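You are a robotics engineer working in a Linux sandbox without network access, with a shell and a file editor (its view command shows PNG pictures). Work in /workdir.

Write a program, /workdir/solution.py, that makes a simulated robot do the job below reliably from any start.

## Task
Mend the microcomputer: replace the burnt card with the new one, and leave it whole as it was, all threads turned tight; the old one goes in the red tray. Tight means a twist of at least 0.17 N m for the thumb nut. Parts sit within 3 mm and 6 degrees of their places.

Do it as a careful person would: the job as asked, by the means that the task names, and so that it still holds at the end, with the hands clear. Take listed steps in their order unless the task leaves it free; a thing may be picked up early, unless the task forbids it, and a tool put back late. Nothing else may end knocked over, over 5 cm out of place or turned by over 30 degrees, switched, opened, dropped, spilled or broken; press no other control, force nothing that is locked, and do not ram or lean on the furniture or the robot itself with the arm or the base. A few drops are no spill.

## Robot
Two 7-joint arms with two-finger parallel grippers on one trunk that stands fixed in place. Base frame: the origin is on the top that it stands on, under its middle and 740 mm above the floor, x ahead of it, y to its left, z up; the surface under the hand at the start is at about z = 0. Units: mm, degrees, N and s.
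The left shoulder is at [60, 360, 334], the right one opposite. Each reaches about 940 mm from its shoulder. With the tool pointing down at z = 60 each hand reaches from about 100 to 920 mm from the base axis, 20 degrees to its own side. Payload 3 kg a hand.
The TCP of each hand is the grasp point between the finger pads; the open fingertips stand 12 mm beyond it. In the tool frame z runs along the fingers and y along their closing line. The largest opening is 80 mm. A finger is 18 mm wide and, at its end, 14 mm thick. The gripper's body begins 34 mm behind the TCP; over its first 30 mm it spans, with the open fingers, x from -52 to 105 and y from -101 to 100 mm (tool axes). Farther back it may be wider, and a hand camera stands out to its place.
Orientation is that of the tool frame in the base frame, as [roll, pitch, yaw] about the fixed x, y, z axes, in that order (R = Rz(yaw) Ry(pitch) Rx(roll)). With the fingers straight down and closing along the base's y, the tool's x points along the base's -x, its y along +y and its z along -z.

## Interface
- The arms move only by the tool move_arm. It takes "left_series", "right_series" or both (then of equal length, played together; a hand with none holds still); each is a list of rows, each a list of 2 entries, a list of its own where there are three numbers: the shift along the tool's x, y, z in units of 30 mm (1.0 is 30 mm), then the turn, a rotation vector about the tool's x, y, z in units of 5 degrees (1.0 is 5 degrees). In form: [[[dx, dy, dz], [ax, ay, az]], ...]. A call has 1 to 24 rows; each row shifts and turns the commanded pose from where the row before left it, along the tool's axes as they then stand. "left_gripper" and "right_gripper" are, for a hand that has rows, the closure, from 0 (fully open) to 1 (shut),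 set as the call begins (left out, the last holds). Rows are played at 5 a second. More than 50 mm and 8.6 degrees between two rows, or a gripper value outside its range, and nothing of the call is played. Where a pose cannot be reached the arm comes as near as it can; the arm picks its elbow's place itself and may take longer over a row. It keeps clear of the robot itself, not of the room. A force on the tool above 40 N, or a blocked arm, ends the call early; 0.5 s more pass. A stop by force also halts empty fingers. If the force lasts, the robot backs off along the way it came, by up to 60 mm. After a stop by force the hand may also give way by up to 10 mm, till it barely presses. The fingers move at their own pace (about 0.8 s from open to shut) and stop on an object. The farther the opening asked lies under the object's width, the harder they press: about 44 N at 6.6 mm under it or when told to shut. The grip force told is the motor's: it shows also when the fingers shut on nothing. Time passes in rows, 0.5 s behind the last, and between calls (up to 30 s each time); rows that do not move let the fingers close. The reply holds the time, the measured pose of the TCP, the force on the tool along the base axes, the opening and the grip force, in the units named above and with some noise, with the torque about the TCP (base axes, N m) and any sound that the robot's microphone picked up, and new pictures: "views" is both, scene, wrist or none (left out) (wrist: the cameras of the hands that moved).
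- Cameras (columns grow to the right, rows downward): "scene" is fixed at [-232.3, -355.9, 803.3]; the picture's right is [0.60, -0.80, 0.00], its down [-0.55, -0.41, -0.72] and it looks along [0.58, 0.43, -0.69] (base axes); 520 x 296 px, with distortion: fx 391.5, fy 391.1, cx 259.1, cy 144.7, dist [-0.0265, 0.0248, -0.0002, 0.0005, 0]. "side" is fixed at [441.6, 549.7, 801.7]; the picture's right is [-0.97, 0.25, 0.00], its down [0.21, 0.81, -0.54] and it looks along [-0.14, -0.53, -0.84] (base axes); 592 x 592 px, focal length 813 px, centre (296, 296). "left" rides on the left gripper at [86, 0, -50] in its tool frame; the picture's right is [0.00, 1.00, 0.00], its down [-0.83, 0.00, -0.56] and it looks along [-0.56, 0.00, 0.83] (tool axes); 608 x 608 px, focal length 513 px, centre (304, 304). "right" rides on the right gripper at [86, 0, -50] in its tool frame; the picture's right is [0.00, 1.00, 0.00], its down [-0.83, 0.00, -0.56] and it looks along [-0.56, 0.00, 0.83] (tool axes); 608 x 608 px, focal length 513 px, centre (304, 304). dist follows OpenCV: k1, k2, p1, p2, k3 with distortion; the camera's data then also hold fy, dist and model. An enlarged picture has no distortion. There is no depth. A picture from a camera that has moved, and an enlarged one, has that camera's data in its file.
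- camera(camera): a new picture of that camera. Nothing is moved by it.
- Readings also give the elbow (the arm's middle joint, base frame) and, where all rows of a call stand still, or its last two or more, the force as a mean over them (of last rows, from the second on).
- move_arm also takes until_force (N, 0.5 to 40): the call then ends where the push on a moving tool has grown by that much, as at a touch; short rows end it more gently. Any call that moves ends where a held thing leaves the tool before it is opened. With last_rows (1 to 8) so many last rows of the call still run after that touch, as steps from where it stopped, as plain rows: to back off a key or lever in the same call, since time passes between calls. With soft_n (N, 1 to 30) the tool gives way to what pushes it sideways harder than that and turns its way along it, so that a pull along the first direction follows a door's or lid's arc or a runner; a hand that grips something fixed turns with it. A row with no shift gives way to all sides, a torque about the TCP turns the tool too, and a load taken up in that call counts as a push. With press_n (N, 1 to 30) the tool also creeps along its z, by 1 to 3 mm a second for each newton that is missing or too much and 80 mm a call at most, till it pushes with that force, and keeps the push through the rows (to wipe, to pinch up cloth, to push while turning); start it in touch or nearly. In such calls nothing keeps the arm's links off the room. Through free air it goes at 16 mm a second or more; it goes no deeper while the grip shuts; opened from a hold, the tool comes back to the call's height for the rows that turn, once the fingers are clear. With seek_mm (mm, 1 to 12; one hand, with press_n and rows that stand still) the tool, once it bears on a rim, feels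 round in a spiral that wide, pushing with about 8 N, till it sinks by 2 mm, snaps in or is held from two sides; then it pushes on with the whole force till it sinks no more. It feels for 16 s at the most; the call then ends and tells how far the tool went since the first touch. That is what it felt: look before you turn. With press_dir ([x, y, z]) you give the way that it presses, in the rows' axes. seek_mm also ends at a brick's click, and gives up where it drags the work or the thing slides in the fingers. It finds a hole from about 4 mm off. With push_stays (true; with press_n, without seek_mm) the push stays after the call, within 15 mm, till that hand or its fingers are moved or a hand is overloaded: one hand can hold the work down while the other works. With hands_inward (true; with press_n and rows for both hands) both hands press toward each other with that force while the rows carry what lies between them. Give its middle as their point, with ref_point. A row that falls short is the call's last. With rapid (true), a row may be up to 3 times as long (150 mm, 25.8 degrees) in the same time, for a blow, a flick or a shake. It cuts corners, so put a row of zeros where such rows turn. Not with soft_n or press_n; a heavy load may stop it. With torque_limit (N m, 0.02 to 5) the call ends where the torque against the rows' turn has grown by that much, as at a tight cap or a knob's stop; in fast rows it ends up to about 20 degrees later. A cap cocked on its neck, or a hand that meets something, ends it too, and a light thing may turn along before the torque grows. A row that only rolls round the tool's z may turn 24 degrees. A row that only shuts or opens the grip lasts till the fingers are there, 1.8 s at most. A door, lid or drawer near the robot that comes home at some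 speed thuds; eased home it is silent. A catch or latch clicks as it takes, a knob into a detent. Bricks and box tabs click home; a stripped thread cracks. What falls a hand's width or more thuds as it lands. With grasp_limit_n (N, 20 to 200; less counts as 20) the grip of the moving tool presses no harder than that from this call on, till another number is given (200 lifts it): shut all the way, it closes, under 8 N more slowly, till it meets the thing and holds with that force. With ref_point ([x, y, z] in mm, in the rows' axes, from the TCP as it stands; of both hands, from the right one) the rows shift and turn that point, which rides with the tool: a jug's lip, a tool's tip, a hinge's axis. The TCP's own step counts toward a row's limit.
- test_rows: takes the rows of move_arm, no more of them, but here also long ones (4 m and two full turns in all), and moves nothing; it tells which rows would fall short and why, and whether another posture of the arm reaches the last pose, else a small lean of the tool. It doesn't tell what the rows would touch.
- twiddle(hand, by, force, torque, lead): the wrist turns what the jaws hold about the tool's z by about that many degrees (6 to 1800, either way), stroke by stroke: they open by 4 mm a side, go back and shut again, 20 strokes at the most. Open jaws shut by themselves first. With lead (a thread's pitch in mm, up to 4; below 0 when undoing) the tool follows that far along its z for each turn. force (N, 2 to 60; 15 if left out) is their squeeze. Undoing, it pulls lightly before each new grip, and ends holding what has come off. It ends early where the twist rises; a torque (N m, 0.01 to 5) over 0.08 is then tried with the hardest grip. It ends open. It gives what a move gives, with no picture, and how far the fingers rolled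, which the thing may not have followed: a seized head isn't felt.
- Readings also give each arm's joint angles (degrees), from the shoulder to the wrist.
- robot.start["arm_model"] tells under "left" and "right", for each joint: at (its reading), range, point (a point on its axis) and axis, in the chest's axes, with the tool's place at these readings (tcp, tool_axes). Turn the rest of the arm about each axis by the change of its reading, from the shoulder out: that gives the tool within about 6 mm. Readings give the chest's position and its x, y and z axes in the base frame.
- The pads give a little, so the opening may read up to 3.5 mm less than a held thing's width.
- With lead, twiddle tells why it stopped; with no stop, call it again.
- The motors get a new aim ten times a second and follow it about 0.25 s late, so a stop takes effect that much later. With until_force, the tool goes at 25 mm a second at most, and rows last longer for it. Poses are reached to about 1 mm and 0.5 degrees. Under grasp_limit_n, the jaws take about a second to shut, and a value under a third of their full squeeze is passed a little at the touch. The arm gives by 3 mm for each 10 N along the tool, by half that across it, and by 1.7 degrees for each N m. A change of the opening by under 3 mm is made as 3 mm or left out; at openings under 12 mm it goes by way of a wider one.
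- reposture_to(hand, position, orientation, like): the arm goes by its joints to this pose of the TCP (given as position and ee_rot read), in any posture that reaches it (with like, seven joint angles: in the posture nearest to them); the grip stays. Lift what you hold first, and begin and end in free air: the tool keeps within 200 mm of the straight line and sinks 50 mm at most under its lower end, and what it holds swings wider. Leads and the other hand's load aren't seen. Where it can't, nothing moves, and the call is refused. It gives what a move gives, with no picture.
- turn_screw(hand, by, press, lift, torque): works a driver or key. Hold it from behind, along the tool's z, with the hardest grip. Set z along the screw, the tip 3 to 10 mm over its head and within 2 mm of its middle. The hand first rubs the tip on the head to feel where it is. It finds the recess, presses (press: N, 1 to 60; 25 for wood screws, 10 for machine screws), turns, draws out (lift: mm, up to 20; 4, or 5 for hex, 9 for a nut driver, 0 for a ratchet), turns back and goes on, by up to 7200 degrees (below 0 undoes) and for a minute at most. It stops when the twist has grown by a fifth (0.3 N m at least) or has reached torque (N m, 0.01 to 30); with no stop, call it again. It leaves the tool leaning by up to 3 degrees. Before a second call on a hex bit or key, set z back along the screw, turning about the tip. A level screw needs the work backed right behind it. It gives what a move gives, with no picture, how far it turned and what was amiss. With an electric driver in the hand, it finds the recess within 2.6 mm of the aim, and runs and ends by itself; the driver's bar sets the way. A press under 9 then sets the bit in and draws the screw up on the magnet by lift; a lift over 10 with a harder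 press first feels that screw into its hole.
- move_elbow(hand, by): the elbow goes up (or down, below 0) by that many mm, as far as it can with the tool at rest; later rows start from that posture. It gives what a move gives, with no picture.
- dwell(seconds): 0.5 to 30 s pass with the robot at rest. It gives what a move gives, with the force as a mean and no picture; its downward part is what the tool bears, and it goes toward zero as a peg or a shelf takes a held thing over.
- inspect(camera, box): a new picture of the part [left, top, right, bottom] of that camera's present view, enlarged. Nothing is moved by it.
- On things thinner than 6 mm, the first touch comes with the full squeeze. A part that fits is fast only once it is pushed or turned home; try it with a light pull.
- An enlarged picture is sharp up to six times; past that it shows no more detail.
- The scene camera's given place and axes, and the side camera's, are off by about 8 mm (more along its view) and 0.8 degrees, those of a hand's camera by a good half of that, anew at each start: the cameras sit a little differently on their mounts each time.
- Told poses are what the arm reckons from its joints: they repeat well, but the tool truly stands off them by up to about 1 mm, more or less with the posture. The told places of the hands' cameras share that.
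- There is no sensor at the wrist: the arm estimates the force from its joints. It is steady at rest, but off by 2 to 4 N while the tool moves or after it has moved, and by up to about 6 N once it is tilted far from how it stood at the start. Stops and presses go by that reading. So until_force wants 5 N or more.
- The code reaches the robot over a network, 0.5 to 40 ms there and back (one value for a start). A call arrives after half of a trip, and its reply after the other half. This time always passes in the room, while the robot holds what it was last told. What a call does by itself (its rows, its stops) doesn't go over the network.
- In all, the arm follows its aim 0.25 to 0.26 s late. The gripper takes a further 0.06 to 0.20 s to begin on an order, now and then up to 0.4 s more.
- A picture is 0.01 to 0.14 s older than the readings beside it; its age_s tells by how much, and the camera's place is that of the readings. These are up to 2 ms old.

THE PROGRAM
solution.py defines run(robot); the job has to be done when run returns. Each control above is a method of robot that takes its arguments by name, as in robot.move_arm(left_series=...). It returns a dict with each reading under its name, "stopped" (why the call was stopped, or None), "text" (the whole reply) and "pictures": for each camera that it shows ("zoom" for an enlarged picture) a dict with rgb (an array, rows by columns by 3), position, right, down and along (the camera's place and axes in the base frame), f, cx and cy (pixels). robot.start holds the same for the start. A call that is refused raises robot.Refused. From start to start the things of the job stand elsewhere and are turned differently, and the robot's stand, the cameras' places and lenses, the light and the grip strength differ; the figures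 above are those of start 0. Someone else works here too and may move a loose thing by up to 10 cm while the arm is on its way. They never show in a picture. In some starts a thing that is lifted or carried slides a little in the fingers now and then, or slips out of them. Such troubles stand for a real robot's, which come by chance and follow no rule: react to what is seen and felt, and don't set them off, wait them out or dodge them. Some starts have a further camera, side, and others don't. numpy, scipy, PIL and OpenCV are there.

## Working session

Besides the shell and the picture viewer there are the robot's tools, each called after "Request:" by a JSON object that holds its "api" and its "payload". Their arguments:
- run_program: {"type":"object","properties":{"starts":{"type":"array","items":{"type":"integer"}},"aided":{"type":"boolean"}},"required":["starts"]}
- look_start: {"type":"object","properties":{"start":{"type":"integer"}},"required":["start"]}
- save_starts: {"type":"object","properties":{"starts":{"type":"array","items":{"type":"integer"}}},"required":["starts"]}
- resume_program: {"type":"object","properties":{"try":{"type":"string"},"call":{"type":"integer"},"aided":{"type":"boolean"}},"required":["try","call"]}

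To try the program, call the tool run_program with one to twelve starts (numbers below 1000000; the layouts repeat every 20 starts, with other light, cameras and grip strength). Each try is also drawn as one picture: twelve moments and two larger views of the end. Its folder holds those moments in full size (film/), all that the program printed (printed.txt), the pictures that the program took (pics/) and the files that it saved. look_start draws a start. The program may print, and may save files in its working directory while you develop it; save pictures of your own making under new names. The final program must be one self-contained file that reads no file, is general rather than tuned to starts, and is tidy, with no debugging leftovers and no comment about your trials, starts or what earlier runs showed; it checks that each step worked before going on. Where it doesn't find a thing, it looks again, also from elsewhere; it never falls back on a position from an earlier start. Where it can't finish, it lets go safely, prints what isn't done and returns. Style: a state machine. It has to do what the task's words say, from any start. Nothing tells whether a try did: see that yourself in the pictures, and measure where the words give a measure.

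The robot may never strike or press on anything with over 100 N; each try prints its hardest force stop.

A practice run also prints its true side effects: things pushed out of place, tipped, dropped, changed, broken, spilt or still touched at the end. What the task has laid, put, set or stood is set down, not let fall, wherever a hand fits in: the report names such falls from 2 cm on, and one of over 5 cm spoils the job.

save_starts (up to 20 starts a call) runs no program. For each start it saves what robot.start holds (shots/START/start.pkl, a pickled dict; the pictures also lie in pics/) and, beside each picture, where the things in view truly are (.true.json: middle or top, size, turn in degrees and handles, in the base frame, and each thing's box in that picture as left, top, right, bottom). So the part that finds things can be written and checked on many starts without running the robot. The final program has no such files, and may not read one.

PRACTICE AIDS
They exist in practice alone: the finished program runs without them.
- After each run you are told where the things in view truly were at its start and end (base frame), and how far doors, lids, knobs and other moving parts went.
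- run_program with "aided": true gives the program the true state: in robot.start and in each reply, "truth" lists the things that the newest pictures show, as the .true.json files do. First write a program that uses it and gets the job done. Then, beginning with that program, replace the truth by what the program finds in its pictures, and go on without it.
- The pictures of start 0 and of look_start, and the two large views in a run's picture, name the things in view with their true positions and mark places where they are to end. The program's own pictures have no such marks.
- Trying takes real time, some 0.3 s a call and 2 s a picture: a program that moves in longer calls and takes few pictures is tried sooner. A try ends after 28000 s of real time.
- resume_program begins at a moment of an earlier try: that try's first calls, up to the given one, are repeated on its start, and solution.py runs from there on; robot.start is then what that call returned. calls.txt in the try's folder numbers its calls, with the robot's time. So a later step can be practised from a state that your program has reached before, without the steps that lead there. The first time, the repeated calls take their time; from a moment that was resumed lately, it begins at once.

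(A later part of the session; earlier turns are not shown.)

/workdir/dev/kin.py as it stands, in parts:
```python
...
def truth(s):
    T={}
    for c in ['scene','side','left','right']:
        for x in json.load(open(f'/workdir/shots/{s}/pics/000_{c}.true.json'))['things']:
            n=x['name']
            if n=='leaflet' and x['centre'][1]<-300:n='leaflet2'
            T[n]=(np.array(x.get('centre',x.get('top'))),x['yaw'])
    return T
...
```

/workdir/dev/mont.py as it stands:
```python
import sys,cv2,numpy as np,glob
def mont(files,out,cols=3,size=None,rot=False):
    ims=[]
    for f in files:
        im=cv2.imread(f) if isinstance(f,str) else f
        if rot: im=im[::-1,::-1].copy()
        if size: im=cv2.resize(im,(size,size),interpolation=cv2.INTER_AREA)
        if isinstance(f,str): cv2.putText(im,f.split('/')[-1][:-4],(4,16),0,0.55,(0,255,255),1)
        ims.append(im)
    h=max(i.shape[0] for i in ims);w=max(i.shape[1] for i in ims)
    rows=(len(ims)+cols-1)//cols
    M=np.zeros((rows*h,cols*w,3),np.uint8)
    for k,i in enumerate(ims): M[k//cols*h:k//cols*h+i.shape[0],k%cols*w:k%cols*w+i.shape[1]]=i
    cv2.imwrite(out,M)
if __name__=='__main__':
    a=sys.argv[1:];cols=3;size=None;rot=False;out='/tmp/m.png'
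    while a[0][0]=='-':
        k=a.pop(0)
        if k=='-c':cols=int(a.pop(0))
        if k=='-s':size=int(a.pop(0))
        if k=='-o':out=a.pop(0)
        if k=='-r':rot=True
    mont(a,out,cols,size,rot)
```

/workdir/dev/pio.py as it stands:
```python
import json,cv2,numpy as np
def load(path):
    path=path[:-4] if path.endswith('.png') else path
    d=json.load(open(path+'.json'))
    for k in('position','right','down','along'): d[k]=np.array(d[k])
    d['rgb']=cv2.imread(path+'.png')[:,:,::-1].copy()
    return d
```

```bash
cd /workdir/dev && cat arm.py room.py dbg.py lib.py
```

```text
POINT_DOWN = turn('y', 180)
STILL = [[0, 0, 0], [0, 0, 0]]


class Trouble(Exception):
    """A step did not go as it should."""


def hand_pose(x, y, z, yaw=0.0, tilt=0.0):
    """Fingers down; at yaw 0 they close along y. A tilt of 34 makes the camera look straight down."""
    return pose((x, y, z), turn('z', yaw) @ POINT_DOWN @ turn('y', tilt))


def raised(T, by):
    return pose((0, 0, by)) @ T


class Arm:
    """One arm with its gripper and hand camera."""

    def __init__(self, robot, hand):
        self.robot, self.hand = robot, hand
        self.sense = 1 if hand == 'right' else -1
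        self.shoulder = np.array([60.0, -360.0 * self.sense])
        self.mount = None
        self.read(robot.start)

    def read(self, reply):
        self.reply = reply
        self.T = pose(reply[self.hand + '_position'],
                      Rot.from_euler('xyz', reply[self.hand + '_ee_rot'], degrees=True).as_matrix())
        self.force = np.array(reply[self.hand + '_wrist_force'], float)
        self.twist = reply[self.hand + '_ft_torque'][2]
        self.width = reply[self.hand + '_width']
        trace(self)
        return reply

    @property
    def z(self):
        return self.T[2, 3]

    def bearing(self, p):
        """Direction and distance of a point from the shoulder's upright axis."""
        d = np.asarray(p)[..., :2] - self.shoulder
        return np.degrees(np.arctan2(d[..., 1], d[..., 0])), np.hypot(d[..., 0], d[..., 1])

    def roll_range(self, p):
        """The lowest and highest yaw that the wrist allows at a point."""
        middle = self.bearing(p)[0] + 45 * self.sense
        return middle - 140, middle + 140

    def heading(self, T):
        """The yaw of a tool pose, counted so that the wrist never has to pass its stop."""
        middle = np.mean(self.roll_range(T[:3, 3]))
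        return middle + wrap(np.degrees(np.arctan2(-T[0, 1], T[1, 1])) - middle)

    def posture(self, T):
        """Joint angles for a tool pose with the elbow uppermost."""
        upper, fore = 326.6, 392.8
        wrist = carry(T, (0, 0, -207))
        direction, radius = self.bearing(wrist)
        out, up = radius - 88, wrist[2] - 334
        span = np.clip(np.hypot(out, up), 100, upper + fore - 1)
        lift = np.degrees(np.arctan2(out, up) - np.arccos((upper ** 2 + span ** 2 - fore ** 2) / (2 * upper * span))) - 14.6
        bend = 206.7 - np.degrees(np.arccos((upper ** 2 + fore ** 2 - span ** 2) / (2 * upper * fore)))
        return [self.sense * direction, lift, 0, bend, 0, 180 - lift - bend, self.sense * (direction - self.heading(T))]

    def rows_to(self, goal, step):
        """Rows along the straight line to a pose."""
        ends = (self.T, goal)
        yaws = [self.heading(T) for T in ends]
        leans = [turn('z', -yaw) @ T[:3, :3] for yaw, T in zip(yaws, ends)]
        lean = Rot.from_matrix(leans[0].T @ leans[1]).as_rotvec()
        angle = abs(yaws[1] - yaws[0]) + np.degrees(np.linalg.norm(lean))
        count = int(np.ceil(max(np.linalg.norm(goal[:3, 3] - self.T[:3, 3]) / step, angle / 8.4, 1)))
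        rows, last = [], self.T
        for s in np.arange(1, count + 1) / count:
            T = pose((1 - s) * self.T[:3, 3] + s * goal[:3, 3],
                     turn('z', (1 - s) * yaws[0] + s * yaws[1]) @ leans[0] @ Rot.from_rotvec(s * lean).as_matrix())
            change = inv(last) @ T
            rows.append([(change[:3, 3] / 30).tolist(),
                         (Rot.from_matrix(change[:3, :3]).as_rotvec(degrees=True) / 5).tolist()])
            last = T
        return rows

    def play(self, rows, opening=None, **options):
        """Plays rows. Returns why they were stopped, or None."""
        if opening is not None:
            options[self.hand + '_gripper'] = float(1 - opening / 80)
        for first in range(0, len(rows), 24):
            self.read(self.robot.move_arm(**{self.hand + '_series': rows[first:first + 24]}, **options))
            if self.reply['stopped']:
                break
        return self.reply['stopped']

    def go(self, goal, step=45.0, **options):
        """Moves through free air."""
        stopped = self.play(self.rows_to(goal, step), **options)
        if stopped or np.linalg.norm(self.T[:3, 3] - goal[:3, 3]) > 8:
            raise Trouble(f'the {self.hand} hand did not get where it was sent')

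    def settle(self, goal, within=0.25):
        """Takes out what the joints' friction leaves of a move."""
        for _ in range(3):
            if np.linalg.norm(self.T[:3, 3] - goal[:3, 3]) < within:
                break
            self.go(goal)

    def feel(self, goal, force=6.0, step=2.0):
        """Moves slowly toward a pose. True if something stopped the hand on the way."""
        return bool(self.play(self.rows_to(goal, step), until_force=force))

    def rise(self, z, step=45.0):
        if self.z < z - 1:
            self.go(raised(self.T, z - self.z), step)

    def swing(self, goal):
        """Moves by the joints, high over everything, into the posture with the elbow uppermost."""
        self.read(self.robot.reposture_to(
            hand=self.hand, position=goal[:3, 3].tolist(), like=[float(q) for q in self.posture(goal)],
            orientation=Rot.from_matrix(goal[:3, :3]).as_euler('xyz', degrees=True).tolist()))

    def round_shoulder(self, direction, radius, z=400.0):
        x, y = self.shoulder + radius * turn('z', direction * self.sense)[:2, 0]
        return hand_pose(x, y, z, direction * self.sense)

    def roll(self, degrees, **options):
        """Turns about the fingers' axis, clockwise from above. Returns why it stopped, or None."""
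        count = int(np.ceil(abs(degrees) / 23.9))
        return self.play([[[0, 0, 0], [0, 0, degrees / count / 5]]] * count, **options)

    def open(self, opening):
        self.play([STILL], opening)

    def shut(self, force):
        self.play([STILL], 0, grasp_limit_n=force)

    def look(self):
        return View(self.robot.camera(camera=self.hand)['pictures'][self.hand], self.T, self.width, self.mount)

    def stand_by(self):
        """Swings the arm out to its own side, out of the other's way."""
        self.rise(380)
        self.swing(self.round_shoulder(0, 380))
        self.swing(self.round_shoulder(-85, 480))

    def step_in(self):
        self.swing(self.round_shoulder(0, 380))


def block(xs, ys, zs, step=12.0):
    """Points that fill a box given by three (low, high) pairs."""
    axes = [np.linspace(low, high, int(np.ceil((high - low) / step)) + 1) for low, high in (xs, ys, zs)]
    return np.stack(np.meshgrid(*axes, indexing='ij'), -1).reshape(-1, 3)


HAND_BODY = np.vstack([block((-52, 52), (-101, 101), (-34, -34), 18), block((60, 105), (-22, 22), (-34, -34), 15)])


def hues(view):
    """Red against blue and green against both, as logarithms: these hardly change in shadow."""
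    r, g, b = np.moveaxis(np.log(cv2.GaussianBlur(view.rgb, (0, 0), 1.2) + 2), -1, 0)
    return np.dstack([r - b, 2 * g - r - b])


def clear_of_fingers(view, points):
    """True where the open fingers do not hide a point."""
    uv = view.project(points)
    return view.shows(uv, 2) & ((uv[..., 1] < 440) | (np.abs(uv[..., 0] - 304) < 140))


class Room:
    """Heights of what stands on the bench, on a grid; what was not seen to be bare top counts as tall."""
    CELL = 4.0
    CORNER = np.array([-60.0, -620.0])
    SHAPE = (190, 350)

    def __init__(self, views, cage):
        self.xy = self.CORNER + self.CELL * np.stack(np.indices(self.SHAPE), -1)
        floor = np.dstack([self.xy, np.zeros(self.SHAPE)])
        seen = np.array([clear_of_fingers(v, floor) for v in views])
        warm, green = np.moveaxis([v.sample(hues(v), v.project(floor)) for v in views], -1, 0)
        plain = seen & (np.abs(green - np.median(green[seen])) < 0.3)
        mat, wood = np.percentile(warm[plain], (6, 80))
        bare = plain & ((np.abs(warm - mat) < 0.16) | (np.abs(warm - wood - 0.14) < 0.33))
        blocked = cv2.morphologyEx((~bare.any(0)).astype(np.uint8), cv2.MORPH_OPEN, np.ones((3, 3)))
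        self.fixed = np.where(seen.any(0), 130.0 * blocked, 400.0)
        self.add_leaflet(blocked * seen.any(0), 1 - blocked)
        for centre, radius in (((-20, 0), 50), ((60, 360), 100), ((60, -360), 100)):
            self.fixed[np.linalg.norm(self.xy - centre, axis=-1) < radius] = 400
        self.things, self.grown = {}, {}

    def add_leaflet(self, blocked, bare):
        """Finds the leaning board of the leaflet, the one tall thing near the work, as a wedge."""
        steps = self.CELL * np.arange(-70, 71)
        grid = np.stack(np.meshgrid(steps, steps, indexing='ij'), -1)
        evidence = cv2.copyMakeBorder(np.float32(blocked) - bare, 70, 70, 70, 70, cv2.BORDER_CONSTANT)
        best = (0, None)
        for yaw in range(-40, 41, 2):
            depth, along = np.moveaxis(grid @ turn('z', yaw)[:2, :2], -1, 0)
            board = (depth >= 0) & (depth < 60) & (np.abs(along) < 210)
            around = (depth > -30) & (depth < 60) & (np.abs(along) < 240)
            score = cv2.matchTemplate(evidence, np.float32(2 * board) - around, cv2.TM_CCORR) / around.sum()
            cell = np.unravel_index(score.argmax(), score.shape)
            if score[cell] > best[0]:
                best = (score[cell], upright(*self.xy[cell], 0, yaw))
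        self.leaflet = best
        if best[0] > 0.6:
            depth, along = self.local(best[1])
            wedge = (depth > -12) & (np.abs(along) < 215)
            self.fixed[wedge] = np.where(depth > 200, 400, np.clip(2 * depth + 15, 0, 270))[wedge]

    def local(self, T):
        return np.moveaxis((self.xy - T[:2, 3]) @ T[:2, :2], -1, 0)

    def covered(self, T, half):
        x, y = self.local(T)
        return (np.abs(x) <= half[0]) & (np.abs(y) <= half[1])

    def place(self, name, T, half, height):
        """Notes where a known thing stands now. The first time, it takes the place of its blot in the map."""
        if name not in self.things:
            self.fixed[self.covered(T, np.add(half, 20)) & (self.fixed == 130)] = 0
        self.things[name] = self.covered(T, half) * height
        self.grown = {}

    def gap(self, points, margin=10):
        """How far each set of points (..., n, 3) stays above what stands within `margin` of it."""
        if margin not in self.grown:
            size = 2 * round(margin / self.CELL) + 1
            self.grown[margin] = cv2.dilate(np.max([self.fixed, *self.things.values()], 0),
                                            cv2.getStructuringElement(cv2.MORPH_ELLIPSE, (size, size)))
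        cells = np.round((points[..., :2] - self.CORNER) / self.CELL).astype(int)
        i, j = np.moveaxis(np.clip(cells, 0, np.subtract(self.SHAPE, 1)), -1, 0)
        return np.min(points[..., 2] - self.grown[margin][i, j], -1)

    def free_spot(self, arm, outline, height, near):
        """The tool pose at which the arm can best set down a thing with this outline (tool frame), or None."""
        places = self.xy[::3, ::3].reshape(-1, 2)
        radius, other = arm.bearing(places)[1], np.linalg.norm(places - arm.shoulder * [1, -1], axis=1)
        strain = np.maximum(radius - 680, 0) + np.maximum(330 - radius, 0) + np.maximum(290 - other, 0)
        keep = (radius > 305) & (radius < 745) & (other > 220)
        keep &= self.gap(np.c_[places, np.zeros(len(places))][:, None], 30) > -1
        places, strain, best = places[keep], strain[keep], (np.inf, None)
        shift = np.c_[places, np.zeros(len(places))][:, None]
        for yaw in range(0, 360, 15):
            T = hand_pose(0, 0, height, yaw)
            body, thing = carry(T, HAND_BODY) + shift, carry(T, outline) * [1, 1, 0] + shift
            ease = sum((self.gap(body, margin) > 8) & (self.gap(thing, margin + 8) > -1) for margin in (10, 18, 30))
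            roll = np.abs(wrap(yaw - np.mean(arm.roll_range(places), 0)))
            cost = np.linalg.norm(places - near, axis=1) - 70 * ease + 0.2 * roll + 2 * strain
            cost[(ease == 0) | (roll > 125)] = np.inf
            if cost.min(initial=np.inf) < best[0]:
                best = (cost.min(), hand_pose(*places[cost.argmin()], height, yaw))
        return best[1]

    def crossing_height(self, arm, goal, load):
        """The lowest height at which the hand and its load (tool frame) can go straight to a pose, or None."""
        share = np.linspace(0, 1, 30)
        places = np.outer(1 - share, arm.T[:2, 3]) + np.outer(share, goal[:2, 3])
        yaws = (1 - share) * arm.heading(arm.T) + share * arm.heading(goal)
        points = np.array([carry(hand_pose(*p, 0, yaw), np.vstack([HAND_BODY, load])) for p, yaw in zip(places, yaws)])
        height = 12 - self.gap(points).min()
        inner = min(arm.bearing(places[[0, -1]])[1].min() - 3, 320)
        return height if height < 260 and arm.bearing(places)[1].min() > inner else None


import pickle as _pickle, time as _time
_LOG = open('log.txt', 'w', buffering=1)
_N = [0]
TRUE = {}
np.set_printoptions(precision=2, suppress=True, linewidth=200)


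def note(*a):
    print(*a, file=_LOG)


def show(T):
    if T is None: return 'None'
    return '[%.2f %.2f %.2f | %.2f %.2f %.2f]' % (*T[:3, 3], *Rot.from_matrix(T[:3, :3]).as_euler('xyz', degrees=True))


def absorb(r):
    for t in r.get('truth', []):
        n = t['name']
        if n == 'leaflet' and t['centre'][1] < -300: continue
        if n == 'thumb nut': continue
        TRUE[n] = t
    if any(t['name'] == 'thumb nut' for t in r.get('truth', [])):
        TRUE['nuts'] = [(t['centre'], t['yaw'], t['tilt']) for t in r['truth'] if t['name'] == 'thumb nut']


def trace(arm):
    r, h = arm.reply, arm.hand
    absorb(r)
    extra = [l for l in r['text'].split('\n') if l.strip() and not l.startswith(('left_', 'right_', 'chest', 't:')) and 'allow a turn' not in l]
    import sys
    f = sys._getframe(2); names = []
    while f and f.f_code.co_name != 'run' and len(names) < 4:
        if f.f_code.co_name != 'play': names.append(f.f_code.co_name)
        f = f.f_back
    note('  #%d t%.1f %s %s p[%.1f %.1f %.1f] y%.1f F%s T%s w%.1f g%.0f q%s' % (_N[0], r['t'], h[0].upper(), '<'.join(names), *arm.T[:3, 3], arm.heading(arm.T),
         arm.force.round(1).tolist(), r[h + '_ft_torque'], arm.width, r[h + '_grasp_force'], [int(q) for q in r[h + '_joint angles']]), ' | '.join(extra)[:400])


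class Counted:
    def __init__(s, robot, n0=0):
        s._r = robot; s.start = robot.start; s.Refused = robot.Refused; _N[0] = n0
    def __getattr__(s, k):
        f = getattr(s._r, k)
        def g(**kw):
            _N[0] += 1
            r = f(**kw)
            absorb(r)
            if k in ('camera', 'inspect'): note('  #%d picture' % _N[0], kw)
            return r
        return g


def true(*names):
    for n in names:
        t = TRUE.get(n)
        note('    TRUE', n, t if n == 'nuts' or t is None else (t.get('centre', t.get('top')), t.get('yaw'), t.get('tilt'), t.get('foot_top_z')))


def save(job, tag):
    d = {k: v for k, v in job.__dict__.items() if k not in ('robot', 'left', 'right', 'busy', 'room')}
    d['_mounts'] = (job.left.mount, job.right.mount); d['_busy'] = job.busy.hand; d['_call'] = _N[0]
    d['_room'] = {k: v for k, v in job.room.__dict__.items() if k != 'grown'}
    import zlib
    open('state_%s.bin' % tag, 'wb').write(zlib.compress(_pickle.dumps(d)))
    note('SAVED', tag, _N[0])


def restore(job, blob):
    import zlib, base64
    d = _pickle.loads(zlib.decompress(base64.b64decode(blob)))
    job.left.mount, job.right.mount = d.pop('_mounts'); job.busy = getattr(job, d.pop('_busy')); _N[0] = d.pop('_call')
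    job.room = Room.__new__(Room); job.room.__dict__.update(d.pop('_room')); job.room.grown = {}
    job.__dict__.update(d)


def guarded(f):
    import traceback
    try:
        f()
    except Exception as e:
        note(traceback.format_exc()); print('FAILED', repr(e))
import glob,pickle,time
from pio import load
from mont import mont
src=''.join(open('/workdir/dev/'+f).read() for f in open('/workdir/dev/parts').read().split())
def trace(*a):pass
def note(*a):print(*a)
exec(compile(src,'parts','exec'))
np.set_printoptions(precision=2,suppress=True,linewidth=200)
def show(T):
    if T is None: return 'None'
    return '[%.2f %.2f %.2f | %.2f %.2f %.2f]' % (*T[:3, 3], *Rot.from_matrix(T[:3, :3]).as_euler('xyz', degrees=True))
class FakeRobot:
    start=pickle.load(open('/workdir/shots/0/start.pkl','rb'))
def pics(d,h): return [f for f in sorted(glob.glob(f'/workdir/runs/{d}/pics/*_{h}.png')) if '/000_' not in f]
import zlib
def state(d,tag='a'): return pickle.loads(zlib.decompress(open(f'/workdir/runs/{d}/state_{tag}.bin','rb').read()))
exec(open('/workdir/dev/tools.py').read().replace('from vis import *','').split('def cal005')[0])
def VF(f,m=None,w=80):
    v=View(load(f),None,w,m); v.tool=tool_of(v); return v
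def V(d,n,h,m,w=80): return VF(f'/workdir/runs/{d}/pics/{n:03d}_{h}.png',m,w)
CAM=pose((86,0,-50),Rot.from_matrix(np.array([[0,1,0],[-0.829,0,-0.559],[-0.559,0,0.829]]).T).as_matrix())
def tool_of(v): return v.told@inv(CAM)
```

```bash
cd /workdir/dev && cat e8.py && cat e10.py && cat tools.py mont.py lg.sh kin.py
```

```text
FINGERS = block((-9, 9), (-34, 34), (12, 12))
LID_LOAD = block((-82, 82), (-45, 45), (17, 17))
NUT_LOAD = block((-12, 12), (-34, 34), (16, 16))


class Job:
    def __init__(self, robot):
        self.robot = robot
        self.left, self.right = Arm(robot, 'left'), Arm(robot, 'right')
        self.busy = None

    def use(self, arm):
        if self.busy is not arm:
            self.busy.stand_by(); arm.step_in(); self.busy = arm
        return arm

    def fly(self, arm, goal, **options):
        arm.rise(330)
        arm.swing(raised(goal, 330 - goal[2, 3]))
        arm.go(goal, **options)

    def move(self, arm, goal, load=FINGERS, step=45.0, **options):
        height = self.room.crossing_height(arm, goal, load)
        note('crossing', height, show(goal))
        if height is None or arm.z > 320:
            return self.fly(arm, goal, **options)
        arm.rise(height, step)
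        over = raised(goal, max(0, height - goal[2, 3]))
        arm.go(over, step, **options)
        if over[2, 3] > goal[2, 3] + 1:
            arm.go(goal, step)

    def survey(self):
        L, R = self.left, self.right
        L.rise(400); R.stand_by(); self.busy = L
        pictures = []
        for x, y in ((430, 450), (320, 140), (300, -110)):
            L.swing(hand_pose(x, y, 430, 0, 34)); pictures.append(L.look())
        score, self.cage = spot_lid(pictures[1], (230, 15), 150, [105], np.arange(-90, 90, 3.))
        self.calib(L)
        for v in pictures: v.T = v.told @ L.mount
        self.room = Room(pictures, self.cage)
        self.room.place('cage', self.cage, (54, 84), 128)
        t = TRUE['new card']; self.card = upright(*t['centre'], t['yaw'] + 90)
        self.room.place('stand', self.card, (42, 24), 76)
        t = TRUE['red tray']; self.tray = upright(*t.get('centre', t.get('top')), t['yaw'])
        self.room.place('tray', self.tray, (58, 58), 26)

    def calib(self, A):
        x, y = self.cage[:2, 3]
        self.fly(A, hand_pose(x, y, 220, 90 * A.sense))
        views = [A.look()]
        for by in (90, -180):
            A.roll(by * A.sense); views.append(A.look())
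        A.roll(90 * A.sense)
        A.mount, self.cage = calibrate(views, self.cage)
        note('mount', show(A.mount), 'lid', show(self.cage)); true('cage lid', 'nuts')

    def see_lid(self, A):
        T, share = fit([A.look()], lid_model, self.cage, (3, 3, 0, 0, 0, 2), (12, 6, 3, 2))
        note('lid', show(T), round(share, 2)); true('cage lid', 'nuts')
        self.cage = T

    def undo(self, A, side):
        x, y, _ = carry(self.cage, (0, side * 72, 0))
        lo, hi = A.roll_range((x, y))
        A.go(hand_pose(x, y, 165, A.sense * 90), opening=34)
        self.see_lid(A)
        x, y, _ = carry(self.cage, (0, side * 72, 0))
        A.roll(A.sense * 90 - lo)
        A.go(hand_pose(x, y, 135, lo))
        A.go(hand_pose(x, y, 120, lo), 8); A.look()
        for k in range(12):
            A.shut(30)
            A.roll(-(hi - lo))
            if k >= 5 and not A.feel(raised(A.T, 5), 5, 1):
                break
            A.open(32)
            A.roll(hi - lo)
            A.go(hand_pose(x, y, 120 + (k + 1) * (hi - lo) / 360, lo))
        A.rise(145, 10); A.roll((hi - lo) / 2); A.look(); true('cage lid', 'nuts')

    def put(self, A, name, load, half, z, opening):
        spot = self.room.free_spot(A, load, z, A.T[:2, 3])
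        note('spot', show(spot))
        self.move(A, raised(spot, 30), load, 25); A.look(); true('cage lid', 'nuts')
        A.go(raised(spot, 5), 20)
        A.feel(raised(spot, -5), 5, 1.5)
        A.open(opening)
        A.go(raised(A.T, 40), 15); A.look(); true('cage lid', 'nuts')
        self.room.place(name, spot, half, 25)
        return spot

    def rest(self):
        L, R = self.left, self.right
        x, y = self.cage[:2, 3]; yaw = yaw_of(self.cage)
        L.go(hand_pose(x, y + 14, 195, yaw - 90), 10); L.look(); true('burnt card')
        t = self.tray[:2, 3]
        L.go(hand_pose(t[0], t[1] + 30, 240, -90)); L.look()
        th = 52; Y = -5
        d = turn('z', Y)[:2, :2] @ [-1, 0]
        p = t + d * (35 - 71.4 * np.sin(np.radians(th)))
        goal = hand_pose(*p, 4 + 71.4 * np.cos(np.radians(th)), Y, th)
        note(self.robot.test_rows(left_series=L.rows_to(raised(goal, 100), 1000))['text'])
        L.go(raised(goal, 110)); L.go(raised(goal, 8), 15); L.look()
        L.feel(raised(goal, -4), 5, 1); L.look(); true('burnt card')
        L.open(50); L.look(); true('burnt card', 'red tray')
        L.go(raised(L.T, 110), 20); L.look(); true('burnt card', 'red tray')
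        L.go(hand_pose(t[0], t[1] + 60, 220, -90)); L.look()
        self.use(R)
        self.fly(R, hand_pose(x, y + 14, 220, 90), opening=52); R.look()
        R.go(hand_pose(x, y + 14, 160, 90)); R.look()
        R.roll(90); R.look(); R.roll(-90)
        cx, cy = self.card[:2, 3]; cyaw = yaw_of(self.card) + 90
        R.go(hand_pose(cx, cy, 170, cyaw)); R.look()
        R.go(hand_pose(cx, cy, 110, cyaw)); R.look()
        R.go(hand_pose(cx, cy, 84, cyaw), 10)
        R.feel(hand_pose(cx, cy, 70, cyaw), 5, 1.5)
        R.go(raised(R.T, 1)); R.shut(60); R.look(); true('new card')
        R.go(raised(R.T, 50), 10); R.look(); true('new card')
        R.go(raised(R.T, 75)); R.go(hand_pose(x, y + 14, 200, yaw + 90)); R.look(); true('new card')
        R.go(hand_pose(x, y + 14, 150, yaw + 90), 15); R.look(); true('new card')
        save(self, 'b')
        R.feel(hand_pose(x, y + 14, 98, yaw + 90), 6, 2); R.look(); true('new card')
        for k in range(8):
            R.play(R.rows_to(raised(R.T, -2), 1) + [STILL] * 2); R.look(); true('new card')
            if R.force[2] > 25: break
        R.open(52); R.go(raised(R.T, 60), 15); R.look(); true('new card', 'card cage')
        self.use(L)
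        self.fly(L, raised(self.spotLid, 120), opening=34); L.look(); true('cage lid')
        L.go(raised(self.spotLid, 30)); L.look()
        L.go(raised(self.spotLid, 0), 10); L.shut(40)
        self.move(L, hand_pose(x, y, 150, yaw - 90), LID_LOAD, 25); L.look(); true('cage lid')
        L.go(hand_pose(x, y, 137, yaw - 90), 5); L.look()
        L.feel(hand_pose(x, y, 115, yaw - 90), 6, 1.5); L.look(); true('cage lid')
        L.open(34); L.go(raised(L.T, 50), 15); self.see_lid(L)
        self.move(L, raised(self.spotL, 80), opening=40); L.look()
        L.go(raised(self.spotL, 25)); L.look()
        L.go(self.spotL, 10); L.shut(30); L.look()
        x, y, _ = carry(self.cage, (0, -72, 0))
        lo, hi = L.roll_range((x, y))
        self.move(L, hand_pose(x, y, 150, -90), NUT_LOAD, 25); L.look()
        L.roll(-90 - hi); L.go(hand_pose(x, y, 135, hi), 5); L.look(); true('nuts')
        save(self, 'c')
        L.feel(hand_pose(x, y, 120, hi), 5, 1); L.look(); true('nuts')
        for k in range(10):
            stop = L.roll(hi - lo, torque_limit=0.25, **({'press_n': 5} if k == 0 else {})); L.look(); true('nuts', 'cage lid')
            if stop: break
            if k == 0: L.feel(raised(L.T, 5), 5, 1)
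            z = L.z
            L.open(32); L.roll(lo - hi)
            L.go(hand_pose(x, y, z - 0.5, hi)); L.shut(44)
        L.open(32)


def run(robot):
    job = Job(Counted(robot))
    restore(job, BLOB); _N[0] = 198
    guarded(job.rest)


class Job:
    def __init__(self, robot):
        self.robot = robot
        self.left, self.right = Arm(robot, 'left'), Arm(robot, 'right')

    def all(self):
        A, R = self.left, self.right
        key = int(TRUE['new card']['centre'][0])
        if key == 139:
            R.swing(hand_pose(380, -100, 330, 0))
            for yaw in (0, 45, 90, 180):
                R.swing(hand_pose(380, -100, 330, yaw))
                A.swing(hand_pose(380, 170, 400, -90, -56)); A.look()
            R.stand_by()
            A.swing(hand_pose(370, 330, 300, -90))
            A.shut(20); A.open(34)
            for tilt in (0, 45, 55, 65, 75, -22, -28, -35):
                A.go(hand_pose(370, 330, 90, -90 if tilt < 0 else -20, tilt))
                z = max(15, 52 * np.sin(np.radians(tilt)) - 34 * np.cos(np.radians(tilt)), -105 * np.sin(np.radians(tilt)) - 34 * np.cos(np.radians(tilt)))
                A.go(raised(A.T, z + 8 - A.z), 15)
                A.feel(raised(A.T, -35), 5, 1.5); note('TILT', tilt, A.z, z)
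                A.rise(90)
            return
        t = TRUE['cage lid']; self.cage = upright(*t['centre'][:2], 105)
        A.rise(400); R.stand_by()
        x, y = self.cage[:2, 3]
        A.swing(hand_pose(x, y, 330, -90)); A.go(hand_pose(x, y, 220, -90))
        views = [A.look()]
        for by in (90, -180):
            A.roll(by * A.sense); views.append(A.look())
        A.roll(90 * A.sense)
        A.mount, self.cage = calibrate(views, self.cage)
        x, y, _ = carry(self.cage, (0, -72, 0))
        lo, hi = A.roll_range((x, y))
        A.go(hand_pose(x, y, 165, -90), opening=34)
        A.roll(-90 - lo)
        A.go(hand_pose(x, y, 135, lo))
        A.go(hand_pose(x, y, 120, lo), 8); A.look(); true('nuts')
        A.shut(30)
        def steps(by, n, every=2):
            for k in range(n):
                A.play([[[0, 0, 0], [0, 0, by / 5]], STILL, STILL])
                if k % every == every - 1: A.look(); true('nuts', 'cage lid')
                A.roll(-200); A.look(); true('nuts')
        mode = {276: 1, 89: 2, 241: 3, 178: 4, 180: 1}[key]
        note('MODE', mode)
        if mode in (1, 2):
            A.shut(200 if mode == 1 else 20)
            A.roll(-60); A.open(32); A.shut(200 if mode == 1 else 20)
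            A.roll(100); A.open(32); A.roll(-100); A.shut(200 if mode == 1 else 20)
            A.roll(130)
            steps(6, 26, 2)
            A.open(32); A.look(); true('nuts', 'cage lid'); A.shut(200)
            steps(-3, 9, 3)
        if mode in (3, 4):
            A.open(32); A.roll(100)
            for k in range(3):
                A.read(self.robot.twiddle(hand='left', by=720, force=15, torque=0.25 if mode == 3 else 0.7, lead=1.0)); note(A.reply['text']); A.look(); true('nuts', 'cage lid')
            A.shut(200); steps(-3, 9, 3)
        if mode == 5:
            A.open(32); A.roll(-60); A.shut(30)
            for k in range(3):
                A.roll(90, torque_limit=0.4); note(A.reply['text']); A.play([STILL] * 3); A.look(); true('nuts', 'cage lid')
            A.open(32); A.roll(-100); A.shut(30)
            for k in range(3):
                A.play([[[0, 0, 0], [0, 0, 0.4]]] * 15, torque_limit=0.4); A.play([STILL] * 3); A.look(); true('nuts', 'cage lid')
            A.open(32); A.shut(200); steps(-3, 9, 3)
        A.open(34); A.rise(200)


def run(robot):
    guarded(Job(Counted(robot)).all)
from vis import *
from pio import load
from mont import mont
import glob
np.set_printoptions(precision=2,suppress=True,linewidth=200)
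def rect(view,T,u0,u1,v0,v1,res=0.1,gain=1.0,grid=5):
    """picture laid on plane z=0 of T; u right, v up"""
    us=np.arange(u0,u1,res)+res/2;vs=np.arange(v1,v0,-res)-res/2
    U,V=np.meshgrid(us,vs);P=carry(T,np.stack([U,V,0*U],-1))
    uv=view.project(P).astype('f4')
    im=cv2.remap(view.rgb,uv[...,0],uv[...,1],cv2.INTER_CUBIC)
    im=np.clip(255*(np.clip(im,0,255)/255)**(1/gain),0,255).astype(np.uint8)[:,:,::-1].copy()
    o=im.copy()
    for u in np.arange(np.ceil(u0/grid)*grid,u1,grid):
        x=int(round((u-u0)/res));cv2.line(o,(x,0),(x,9999),(255,255,0),1);cv2.putText(im,'%g'%u,(x+2,10),0,.35,(255,255,255))
    for v in np.arange(np.ceil(v0/grid)*grid,v1,grid):
        y=int(round((v1-v)/res));cv2.line(o,(0,y),(9999,y),(255,255,0),1);cv2.putText(im,'%g'%v,(1,y-2),0,.35,(255,255,255))
    return cv2.addWeighted(im,.75,o,.25,0)
def overlay(view,model,T,zoom=1,box=None,gain=1.3,matches=True):
    e=model(carry(inv(T),view.eye))
    uv=view.project(carry(T,e.points))
    if box is None: box=[0,0,view.rgb.shape[1],view.rgb.shape[0]]
    if box=='auto':
        c=(uv.min(0)+uv.max(0))/2;h=min(300,(uv.max(0)-uv.min(0)).max()/2+25);c=np.clip(c,h,608-h);box=np.r_[c-h,c+h].astype(int);zoom=600/(2*h)
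    im=view.rgb[box[1]:box[3],box[0]:box[2]]
    im=(255*(im/255)**(1/gain)).astype(np.uint8)[:,:,::-1]
    im=cv2.resize(im,None,fx=zoom,fy=zoom,interpolation=cv2.INTER_CUBIC)
    f=lambda p:tuple(np.round(((p+.5-box[:2])*zoom-.5)*16).astype(int))
    for p in uv:
        if np.abs(p).max()<3000: cv2.circle(im,f(p),14,(255,0,255),-1,cv2.LINE_AA,4)
    if matches:
        for p in match_edges(view,e,T,2)[1]: cv2.circle(im,f(p),11,(0,255,0),-1,cv2.LINE_AA,4)
    return im[::-1,::-1].copy()
def cal005(d,h):
    fl=[f for f in sorted(glob.glob(f'{d}/pics/*_left.png')) if '000_' not in f]
    sc,lid=spot_lid(View(load(fl[0])),(230,15),150,[105],np.arange(-90,90,3.))
    fs=fl[1:] if h=='left' else [f for f in sorted(glob.glob(f'{d}/pics/*_right.png')) if '000_' not in f]
    m,lid=calibrate([View(load(f)) for f in fs[:3]],lid)
    return m,lid,[View(load(f),m) for f in fs]
import sys,cv2,numpy as np,glob
def mont(files,out,cols=3,size=None,rot=False):
    ims=[]
    for f in files:
        im=cv2.imread(f) if isinstance(f,str) else f
        if rot: im=im[::-1,::-1].copy()
        if size: im=cv2.resize(im,(size,size),interpolation=cv2.INTER_AREA)
        if isinstance(f,str): cv2.putText(im,f.split('/')[-1][:-4],(4,16),0,0.55,(0,255,255),1)
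        ims.append(im)
    h=max(i.shape[0] for i in ims);w=max(i.shape[1] for i in ims)
    rows=(len(ims)+cols-1)//cols
    M=np.zeros((rows*h,cols*w,3),np.uint8)
    for k,i in enumerate(ims): M[k//cols*h:k//cols*h+i.shape[0],k%cols*w:k%cols*w+i.shape[1]]=i
    cv2.imwrite(out,M)
if __name__=='__main__':
    a=sys.argv[1:];cols=3;size=None;rot=False;out='/tmp/m.png'
    while a[0][0]=='-':
        k=a.pop(0)
        if k=='-c':cols=int(a.pop(0))
        if k=='-s':size=int(a.pop(0))
        if k=='-o':out=a.pop(0)
        if k=='-r':rot=True
    mont(a,out,cols,size,rot)
#!/bin/bash
# lg.sh run [maxwidth]
grep -v picture /workdir/runs/$1/log.txt | grep -v '^\(left_\|right_\|chest\|t:\)' | sed -e 's/<[a-z_]*<guarded//' -e 's/ q\[[^]]*\]//' -e 's/the force on the tool changed by as much as was asked.*/TOUCH/' -e 's/the torque grew by the amount asked.*/TORQUE/' | cut -c1-${2:-170}
import numpy as np, pickle, json
from scipy.spatial.transform import Rotation as Rot
from scipy.optimize import least_squares
def down(yaw=0.0, tilt=0.0):
    return (Rot.from_euler('z', yaw, degrees=True) * Rot.from_euler('xyz', [180, 0, 180], degrees=True) * Rot.from_euler('y', tilt, degrees=True)).as_matrix()
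class Kin:
    def __init__(s,start,hand):
        m=start['arm_model'][hand]
        s.at=np.array(m['at']);s.rng=np.array(m['range']);s.pt=np.array(m['point'])+start['chest position'];s.ax=np.array(m['axis'])
        s.ax/=np.linalg.norm(s.ax,axis=1)[:,None]
        s.tcp=np.array(m['tcp'])+start['chest position'];s.R=np.array(m['tool_axes']).T
    def fk(s,q):
        R=np.eye(3);t=np.zeros(3);pts=[]
        Rs=Rot.from_rotvec(s.ax*np.radians(q-s.at)[:,None]).as_matrix()
        for i in range(7):
            pts.append(R@s.pt[i]+t)
            t=t+R@(s.pt[i]-Rs[i]@s.pt[i]);R=R@Rs[i]
        return R@s.tcp+t,R@s.R,np.array(pts)
    def ik(s,p,R,like,w=0.02):
        def res(q):
            a,b,_=s.fk(q)
            return np.r_[a-p,200*Rot.from_matrix(b@R.T).as_rotvec(),w*(q-like)*[1,1,1,.2,1,.2,.1]]
        r=least_squares(res,np.clip(like,s.rng[:,0]+3,s.rng[:,1]-3),bounds=(s.rng[:,0]+2,s.rng[:,1]-2))
        return r.x,np.linalg.norm(r.fun[:6])
def truth(s):
    T={}
    for c in ['scene','side','left','right']:
        for x in json.load(open(f'/workdir/shots/{s}/pics/000_{c}.true.json'))['things']:
            n=x['name']
            if n=='leaflet' and x['centre'][1]<-300:n='leaflet2'
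            T[n]=(np.array(x.get('centre',x.get('top'))),x['yaw'])
    return T
if __name__=='__main__':
    np.set_printoptions(precision=0,suppress=True,linewidth=200)
    for s in range(20):
        st=pickle.load(open(f'/workdir/shots/{s}/start.pkl','rb'))
        K={h:Kin(st,h) for h in('left','right')}
        T=truth(s);c=T['cage lid'][0];n,ny=T['new card'];t=T['red tray'][0]
        like=np.array([25,0,30,145,0,35,0.])
        out=[]
        for h,p,yaw in [('right',[n[0],n[1],78],ny+180),('right',[n[0],n[1],78],ny+90),('left',[n[0],n[1],78],ny+90),('right',[c[0],c[1]-72,120],90),('right',[t[0],t[1],70],0)]:
            q,e=K[h].ik(np.array(p),down(yaw),like)
            out.append(f'{q} {e:.0f}')
        print(s,' | '.join(out))
```

```bash
cd /workdir && ls runs shots | head -100; ls shots/0 shots/0/pics; cat shots/0/pics/000_scene.true.json | head -c 3500
```

```text
runs:
002_start0
003_start0
004_start0
005_start1
005_start11
005_start15
005_start17
005_start18
005_start8
006_start0
006_start14
006_start6
006_start8
007_start0
007_start14
007_start6
007_start8
008_start21
008_start22
008_start29
008_start30
008_start33
008_start35
008_start38
008_start39
009_start20
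009_start21
009_start29
009_start35
009_start38
010_start20
011_start20
012_start20
012_start21
012_start22
012_start3
012_start4
013_start28
013_start3
013_start4

shots:
0
1
10
11
12
13
14
15
16
17
18
19
2
3
4
5
6
7
8
9
shots/0:
pics
start.pkl

shots/0/pics:
000_left.json
000_left.png
000_left.true.json
000_right.json
000_right.png
000_right.true.json
000_scene.json
000_scene.png
000_scene.true.json
000_side.json
000_side.png
000_side.true.json
{"time_s": 0.0, "things": [{"name": "cage lid", "centre": [280.0, -10.0, 115.0], "size": [164.0, 90.0, 25.0], "yaw": -90.0, "tilt": 0, "foot_top_z": [103.0, 128.0], "box": [231, 151, 308, 206]}, {"name": "processor card", "centre": [280.0, 32.0, 66.0], "size": [9.0, 70.0, 70.0], "yaw": -90.0, "tilt": 0, "foot_top_z": [31.0, 101.0], "box": [246, 175, 258, 191]}, {"name": "new card", "centre": [276.0, 155.0, 41.0], "size": [9.0, 70.0, 70.0], "yaw": -83.0, "tilt": 1, "foot_top_z": [6.0, 76.0], "box": [208, 151, 224, 178]}, {"name": "program card", "centre": [280.0, -24.0, 66.0], "size": [9.0, 70.0, 70.0], "yaw": -90.0, "tilt": 0, "foot_top_z": [31.0, 101.0], "box": [264, 185, 277, 202]}, {"name": "serial card", "centre": [280.0, -52.0, 66.0], "size": [9.0, 70.0, 70.0], "yaw": -90.0, "tilt": 0, "foot_top_z": [31.0, 101.0], "box": [274, 190, 283, 208]}, {"name": "thumb nut", "centre": [280.0, 62.0, 114.0], "size": [23.0, 23.0, 17.0], "yaw": -90.0, "tilt": 0, "foot_top_z": [105.0, 122.0], "box": [239, 155, 250, 165]}, {"name": "thumb nut", "centre": [280.0, -82.0, 114.0], "size": [23.0, 23.0, 17.0], "yaw": -90.0, "tilt": 0, "foot_top_z": [105.0, 122.0], "box": [288, 181, 300, 192]}, {"name": "burnt card", "centre": [280.0, 4.0, 66.0], "size": [9.0, 70.0, 70.0], "yaw": -90.0, "tilt": 0, "foot_top_z": [31.0, 101.0], "box": [255, 180, 267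, 196]}, {"name": "red tray", "top": [260.0, -205.0, 4.0], "size": [106.0, 106.0], "yaw": 100.0}, {"name": "leaflet", "centre": [511.0, 106.0, 133.0], "size": [420.0, 193.0, 265.0], "yaw": -103.0, "tilt": 0, "foot_top_z": [0.0, 265.0], "box": [214, 27, 365, 194]}, {"name": "leaflet", "centre": [640.0, -520.0, 133.0], "size": [420.0, 193.0, 265.0], "yaw": -90.0, "tilt": 0, "foot_top_z": [0.0, 265.0], "box": [510, 121, 528, 246]}, {"name": "red rig board", "centre": [333.0, -360.0, 11.0], "size": [100.0, 56.0, 23.0], "yaw": -93.0, "tilt": 0, "foot_top_z": [0.0, 23.0]}, {"name": "rig base", "centre": [355.0, -520.0, 48.0], "size": [140.0, 94.0, 96.0], "yaw": -90.0, "tilt": 0, "foot_top_z": [0.0, 96.0], "box": [475, 272, 527, 297]}, {"name": "card stand", "centre": [276.0, 155.0, 22.0], "size": [48.0, 84.0, 44.0], "yaw": -83.0, "tilt": 0, "foot_top_z": [0.0, 44.0], "box": [201, 156, 233, 189]}, {"name": "nylon spacer", "centre": [261.0, -393.0, 8.0], "size": [11.0, 11.0, 15.0], "yaw": -90.0, "tilt": 0, "foot_top_z": [0.0, 15.0]}, {"name": "nylon spacer", "centre": [257.0, -350.0, 8.0], "size": [11.0, 11.0, 15.0], "yaw": -90.0, "tilt": 0, "foot_top_z": [0.0, 15.0]}]}
```

View /workdir/start0/pics/000_side.png

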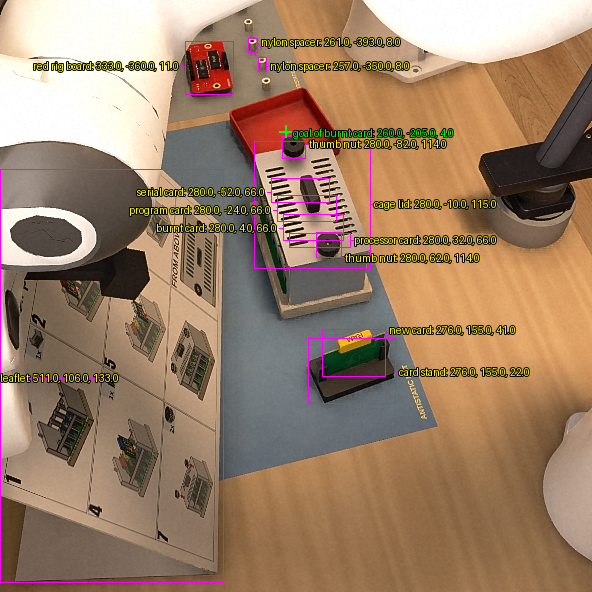

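```bash
cd /workdir/dev && python -c "
from kin import *
for s in range(20):
    T=truth(s)
    f=lambda n:'%s %4d'%(T[n][0][:2].astype(int),T[n][1]) if n in T else '-'
    print(s,'cage',f('cage lid'),'card',f('new card'),'tray',f('red tray'),'leaf',f('leaflet'),'board',f('red rig board'))
" ; ls ../runs/008_start21/pics | head -50 | grep png | tr '\n' ' '; python mont.py -c 3 -s 500 -o /tmp/m.png $(ls ../runs/009_start21/pics/*_left.png | grep -v 000_ | head -3) $(ls ../runs/009_start38/pics/*_left.png | grep -v 000_ | head -3)
```

```text
0 cage [280 -10]  -90 card [276 155]  -83 tray [ 260 -205]  100 leaf [511 106] -103 board [ 333 -360]  -93
1 cage [180  40]  -90 card [ 89 186]  -96 tray [ 114 -157]   69 leaf [444 163]  -86 board -
2 cage [280  90]  -90 card [241 236]  -92 tray [213 -75]   79 leaf [616  37] -100 board [ 333 -260]  -93
3 cage [230 -10]  -90 card [178 128]  -95 tray [ 195 -215]   98 leaf [570  14]  -84 board [ 283 -360]  -93
4 cage [280 -10]  -90 card [180 170]  -76 tray [ 230 -189] -110 leaf [525 114] -106 board -
5 cage [230 -10]  -90 card [196 158]  -74 tray [ 259 -207]  -56 leaf [544   1]  -86 board [ 283 -360]  -93
6 cage [280 -10]  -90 card [157 144]  -77 tray [ 324 -213]  -89 leaf [602 -51] -102 board [ 333 -360]  -93
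7 cage [280  90]  -90 card [156 141] -102 tray [249 -94]   98 leaf [637  73]  -92 board [ 333 -260]  -93
8 cage [230 -60]  -90 card [139 103] -106 tray [ 206 -231]   80 leaf [494 -38] -104 board [ 283 -410]  -93
9 cage [180  40]  -90 card [198 197] -109 tray [ 161 -127]  100 leaf [426   8]  -94 board -
10 cage [280  90]  -90 card [144 150]  -61 tray [174 -77]   93 leaf [527 119]  -86 board -
11 cage [280 -10]  -90 card [309 138] -113 tray [ 306 -196]  -83 leaf [549  -6] -102 board [ 333 -360]  -93
12 cage [230  40]  -90 card [269 215]  -66 tray [ 247 -162] -180 leaf [501  22] -106 board [ 283 -310]  -93
13 cage [280  40]  -90 card [292 207]  -72 tray [ 332 -161]  -94 leaf [577 145]  -71 board -
14 cage [230 -10]  -90 card [145 136] -127 tray [ 290 -222]  -84 leaf [544 -53]  -77 board [ 283 -360]  -93
15 cage [180 -10]  -90 card [128 171]  -86 tray [ 140 -199]  114 leaf [417 -26]  -72 board [ 233 -360]  -93
16 cage [280  90]  -90 card [152 185]  -81 tray [ 326 -106]  -88 leaf [575 127] -108 board -
17 cage [230  40]  -90 card [313 206] -126 tray [ 305 -158]  -69 leaf [553  69]  -94 board [ 283 -310]  -93
18 cage [230  90]  -90 card [102 117] -128 tray [ 263 -102]  118 leaf [515 185]  -85 board -
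19 cage [230  90]  -90 card [272 271]  -87 tray [ 176 -107]   90 leaf [517  86]  -96 board -
000_left.png 000_right.png 000_scene.png 000_side.png 007_left.png 009_left.png 012_left.png 015_left.png 018_left.png 020_left.png 
```

View /tmp/m.png

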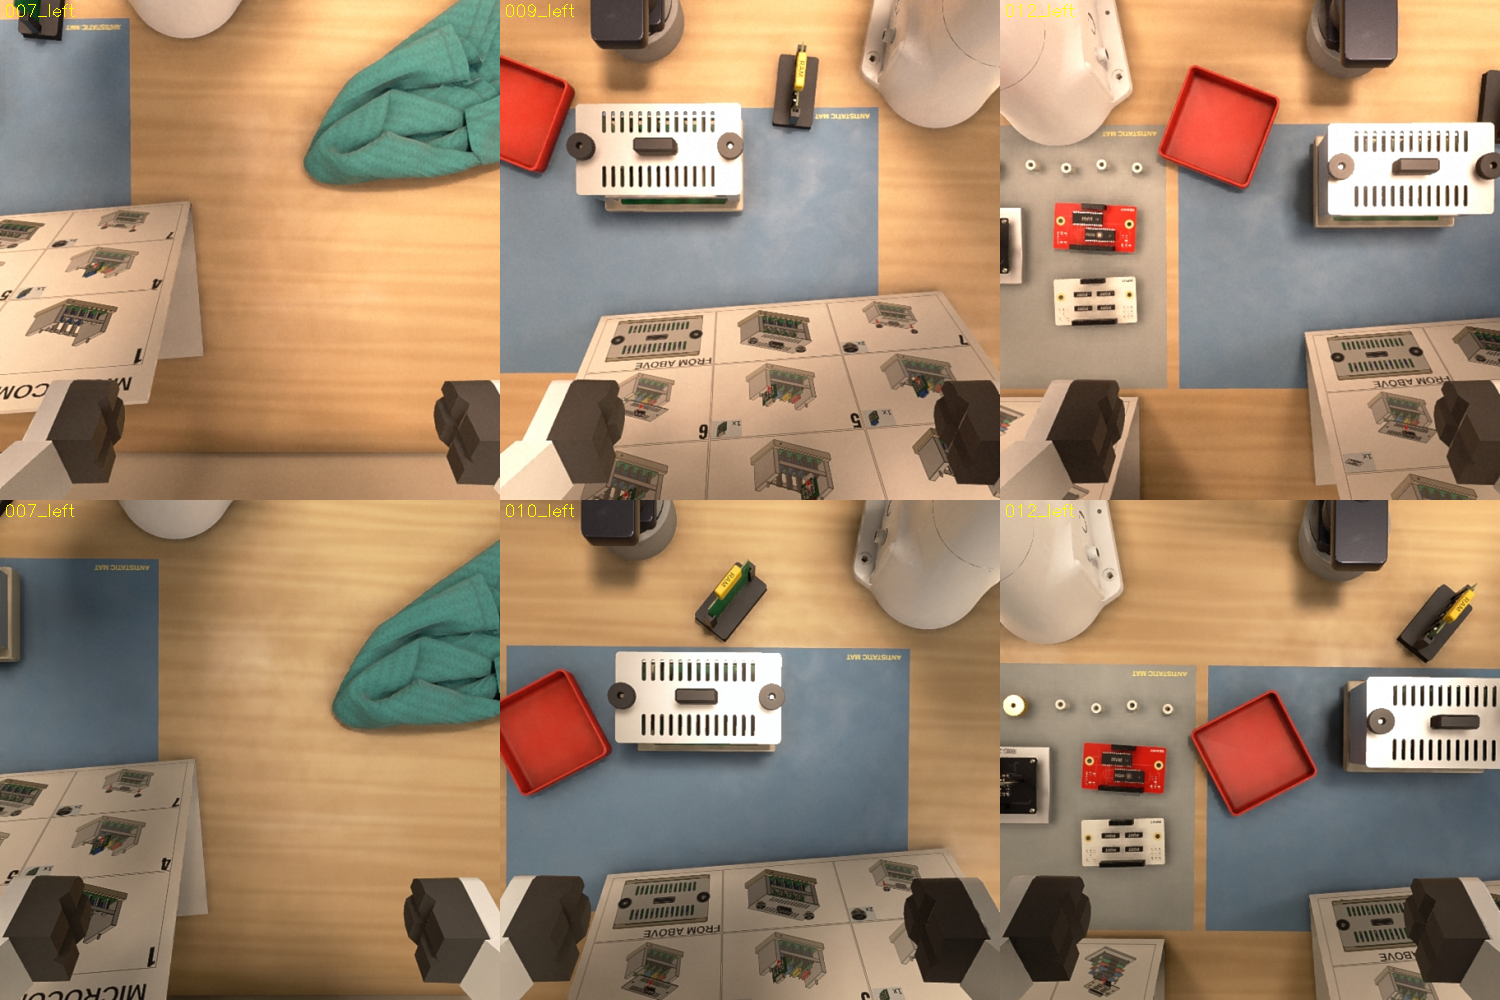

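```bash
cd /workdir/dev && P=../runs/011_start20/pics; python mont.py -r -c 3 -s 560 -o /tmp/m.png $P/259_right.png $P/261_right.png $P/263_right.png $P/266_right.png $P/268_right.png $P/277_right.png; ls $P | grep png | tr '\n' ' '
```

```text
234_left.png 236_left.png 238_left.png 242_left.png 244_left.png 246_left.png 249_left.png 251_left.png 259_right.png 261_right.png 263_right.png 266_right.png 268_right.png 273_right.png 275_right.png 278_right.png 281_right.png 283_right.png 285_right.png 287_right.png 289_right.png 291_right.png 293_right.png 295_right.png 297_right.png 299_right.png 302_right.png 310_left.png 312_left.png 319_left.png 321_left.png 323_left.png 326_left.png 329_left.png 331_left.png 334_left.png 339_left.png 342_left.png 344_left.png 346_left.png 354_left.png 360_left.png 366_left.png 373_left.png 379_left.png [ WARN:0@0.095] global loadsave.cpp:275 findDecoder imread_('../runs/011_start20/pics/277_right.png'): can't open/read file: check file path/integrity
Traceback (most recent call last):
  File "/workdir/dev/mont.py", line 23, in <module>
    mont(a,out,cols,size,rot)
    ~~~~^^^^^^^^^^^^^^^^^^^^^
  File "/workdir/dev/mont.py", line 6, in mont
    if rot: im=im[::-1,::-1].copy()
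               ~~^^^^^^^^^^^
TypeError: 'NoneType' object is not subscriptable
```

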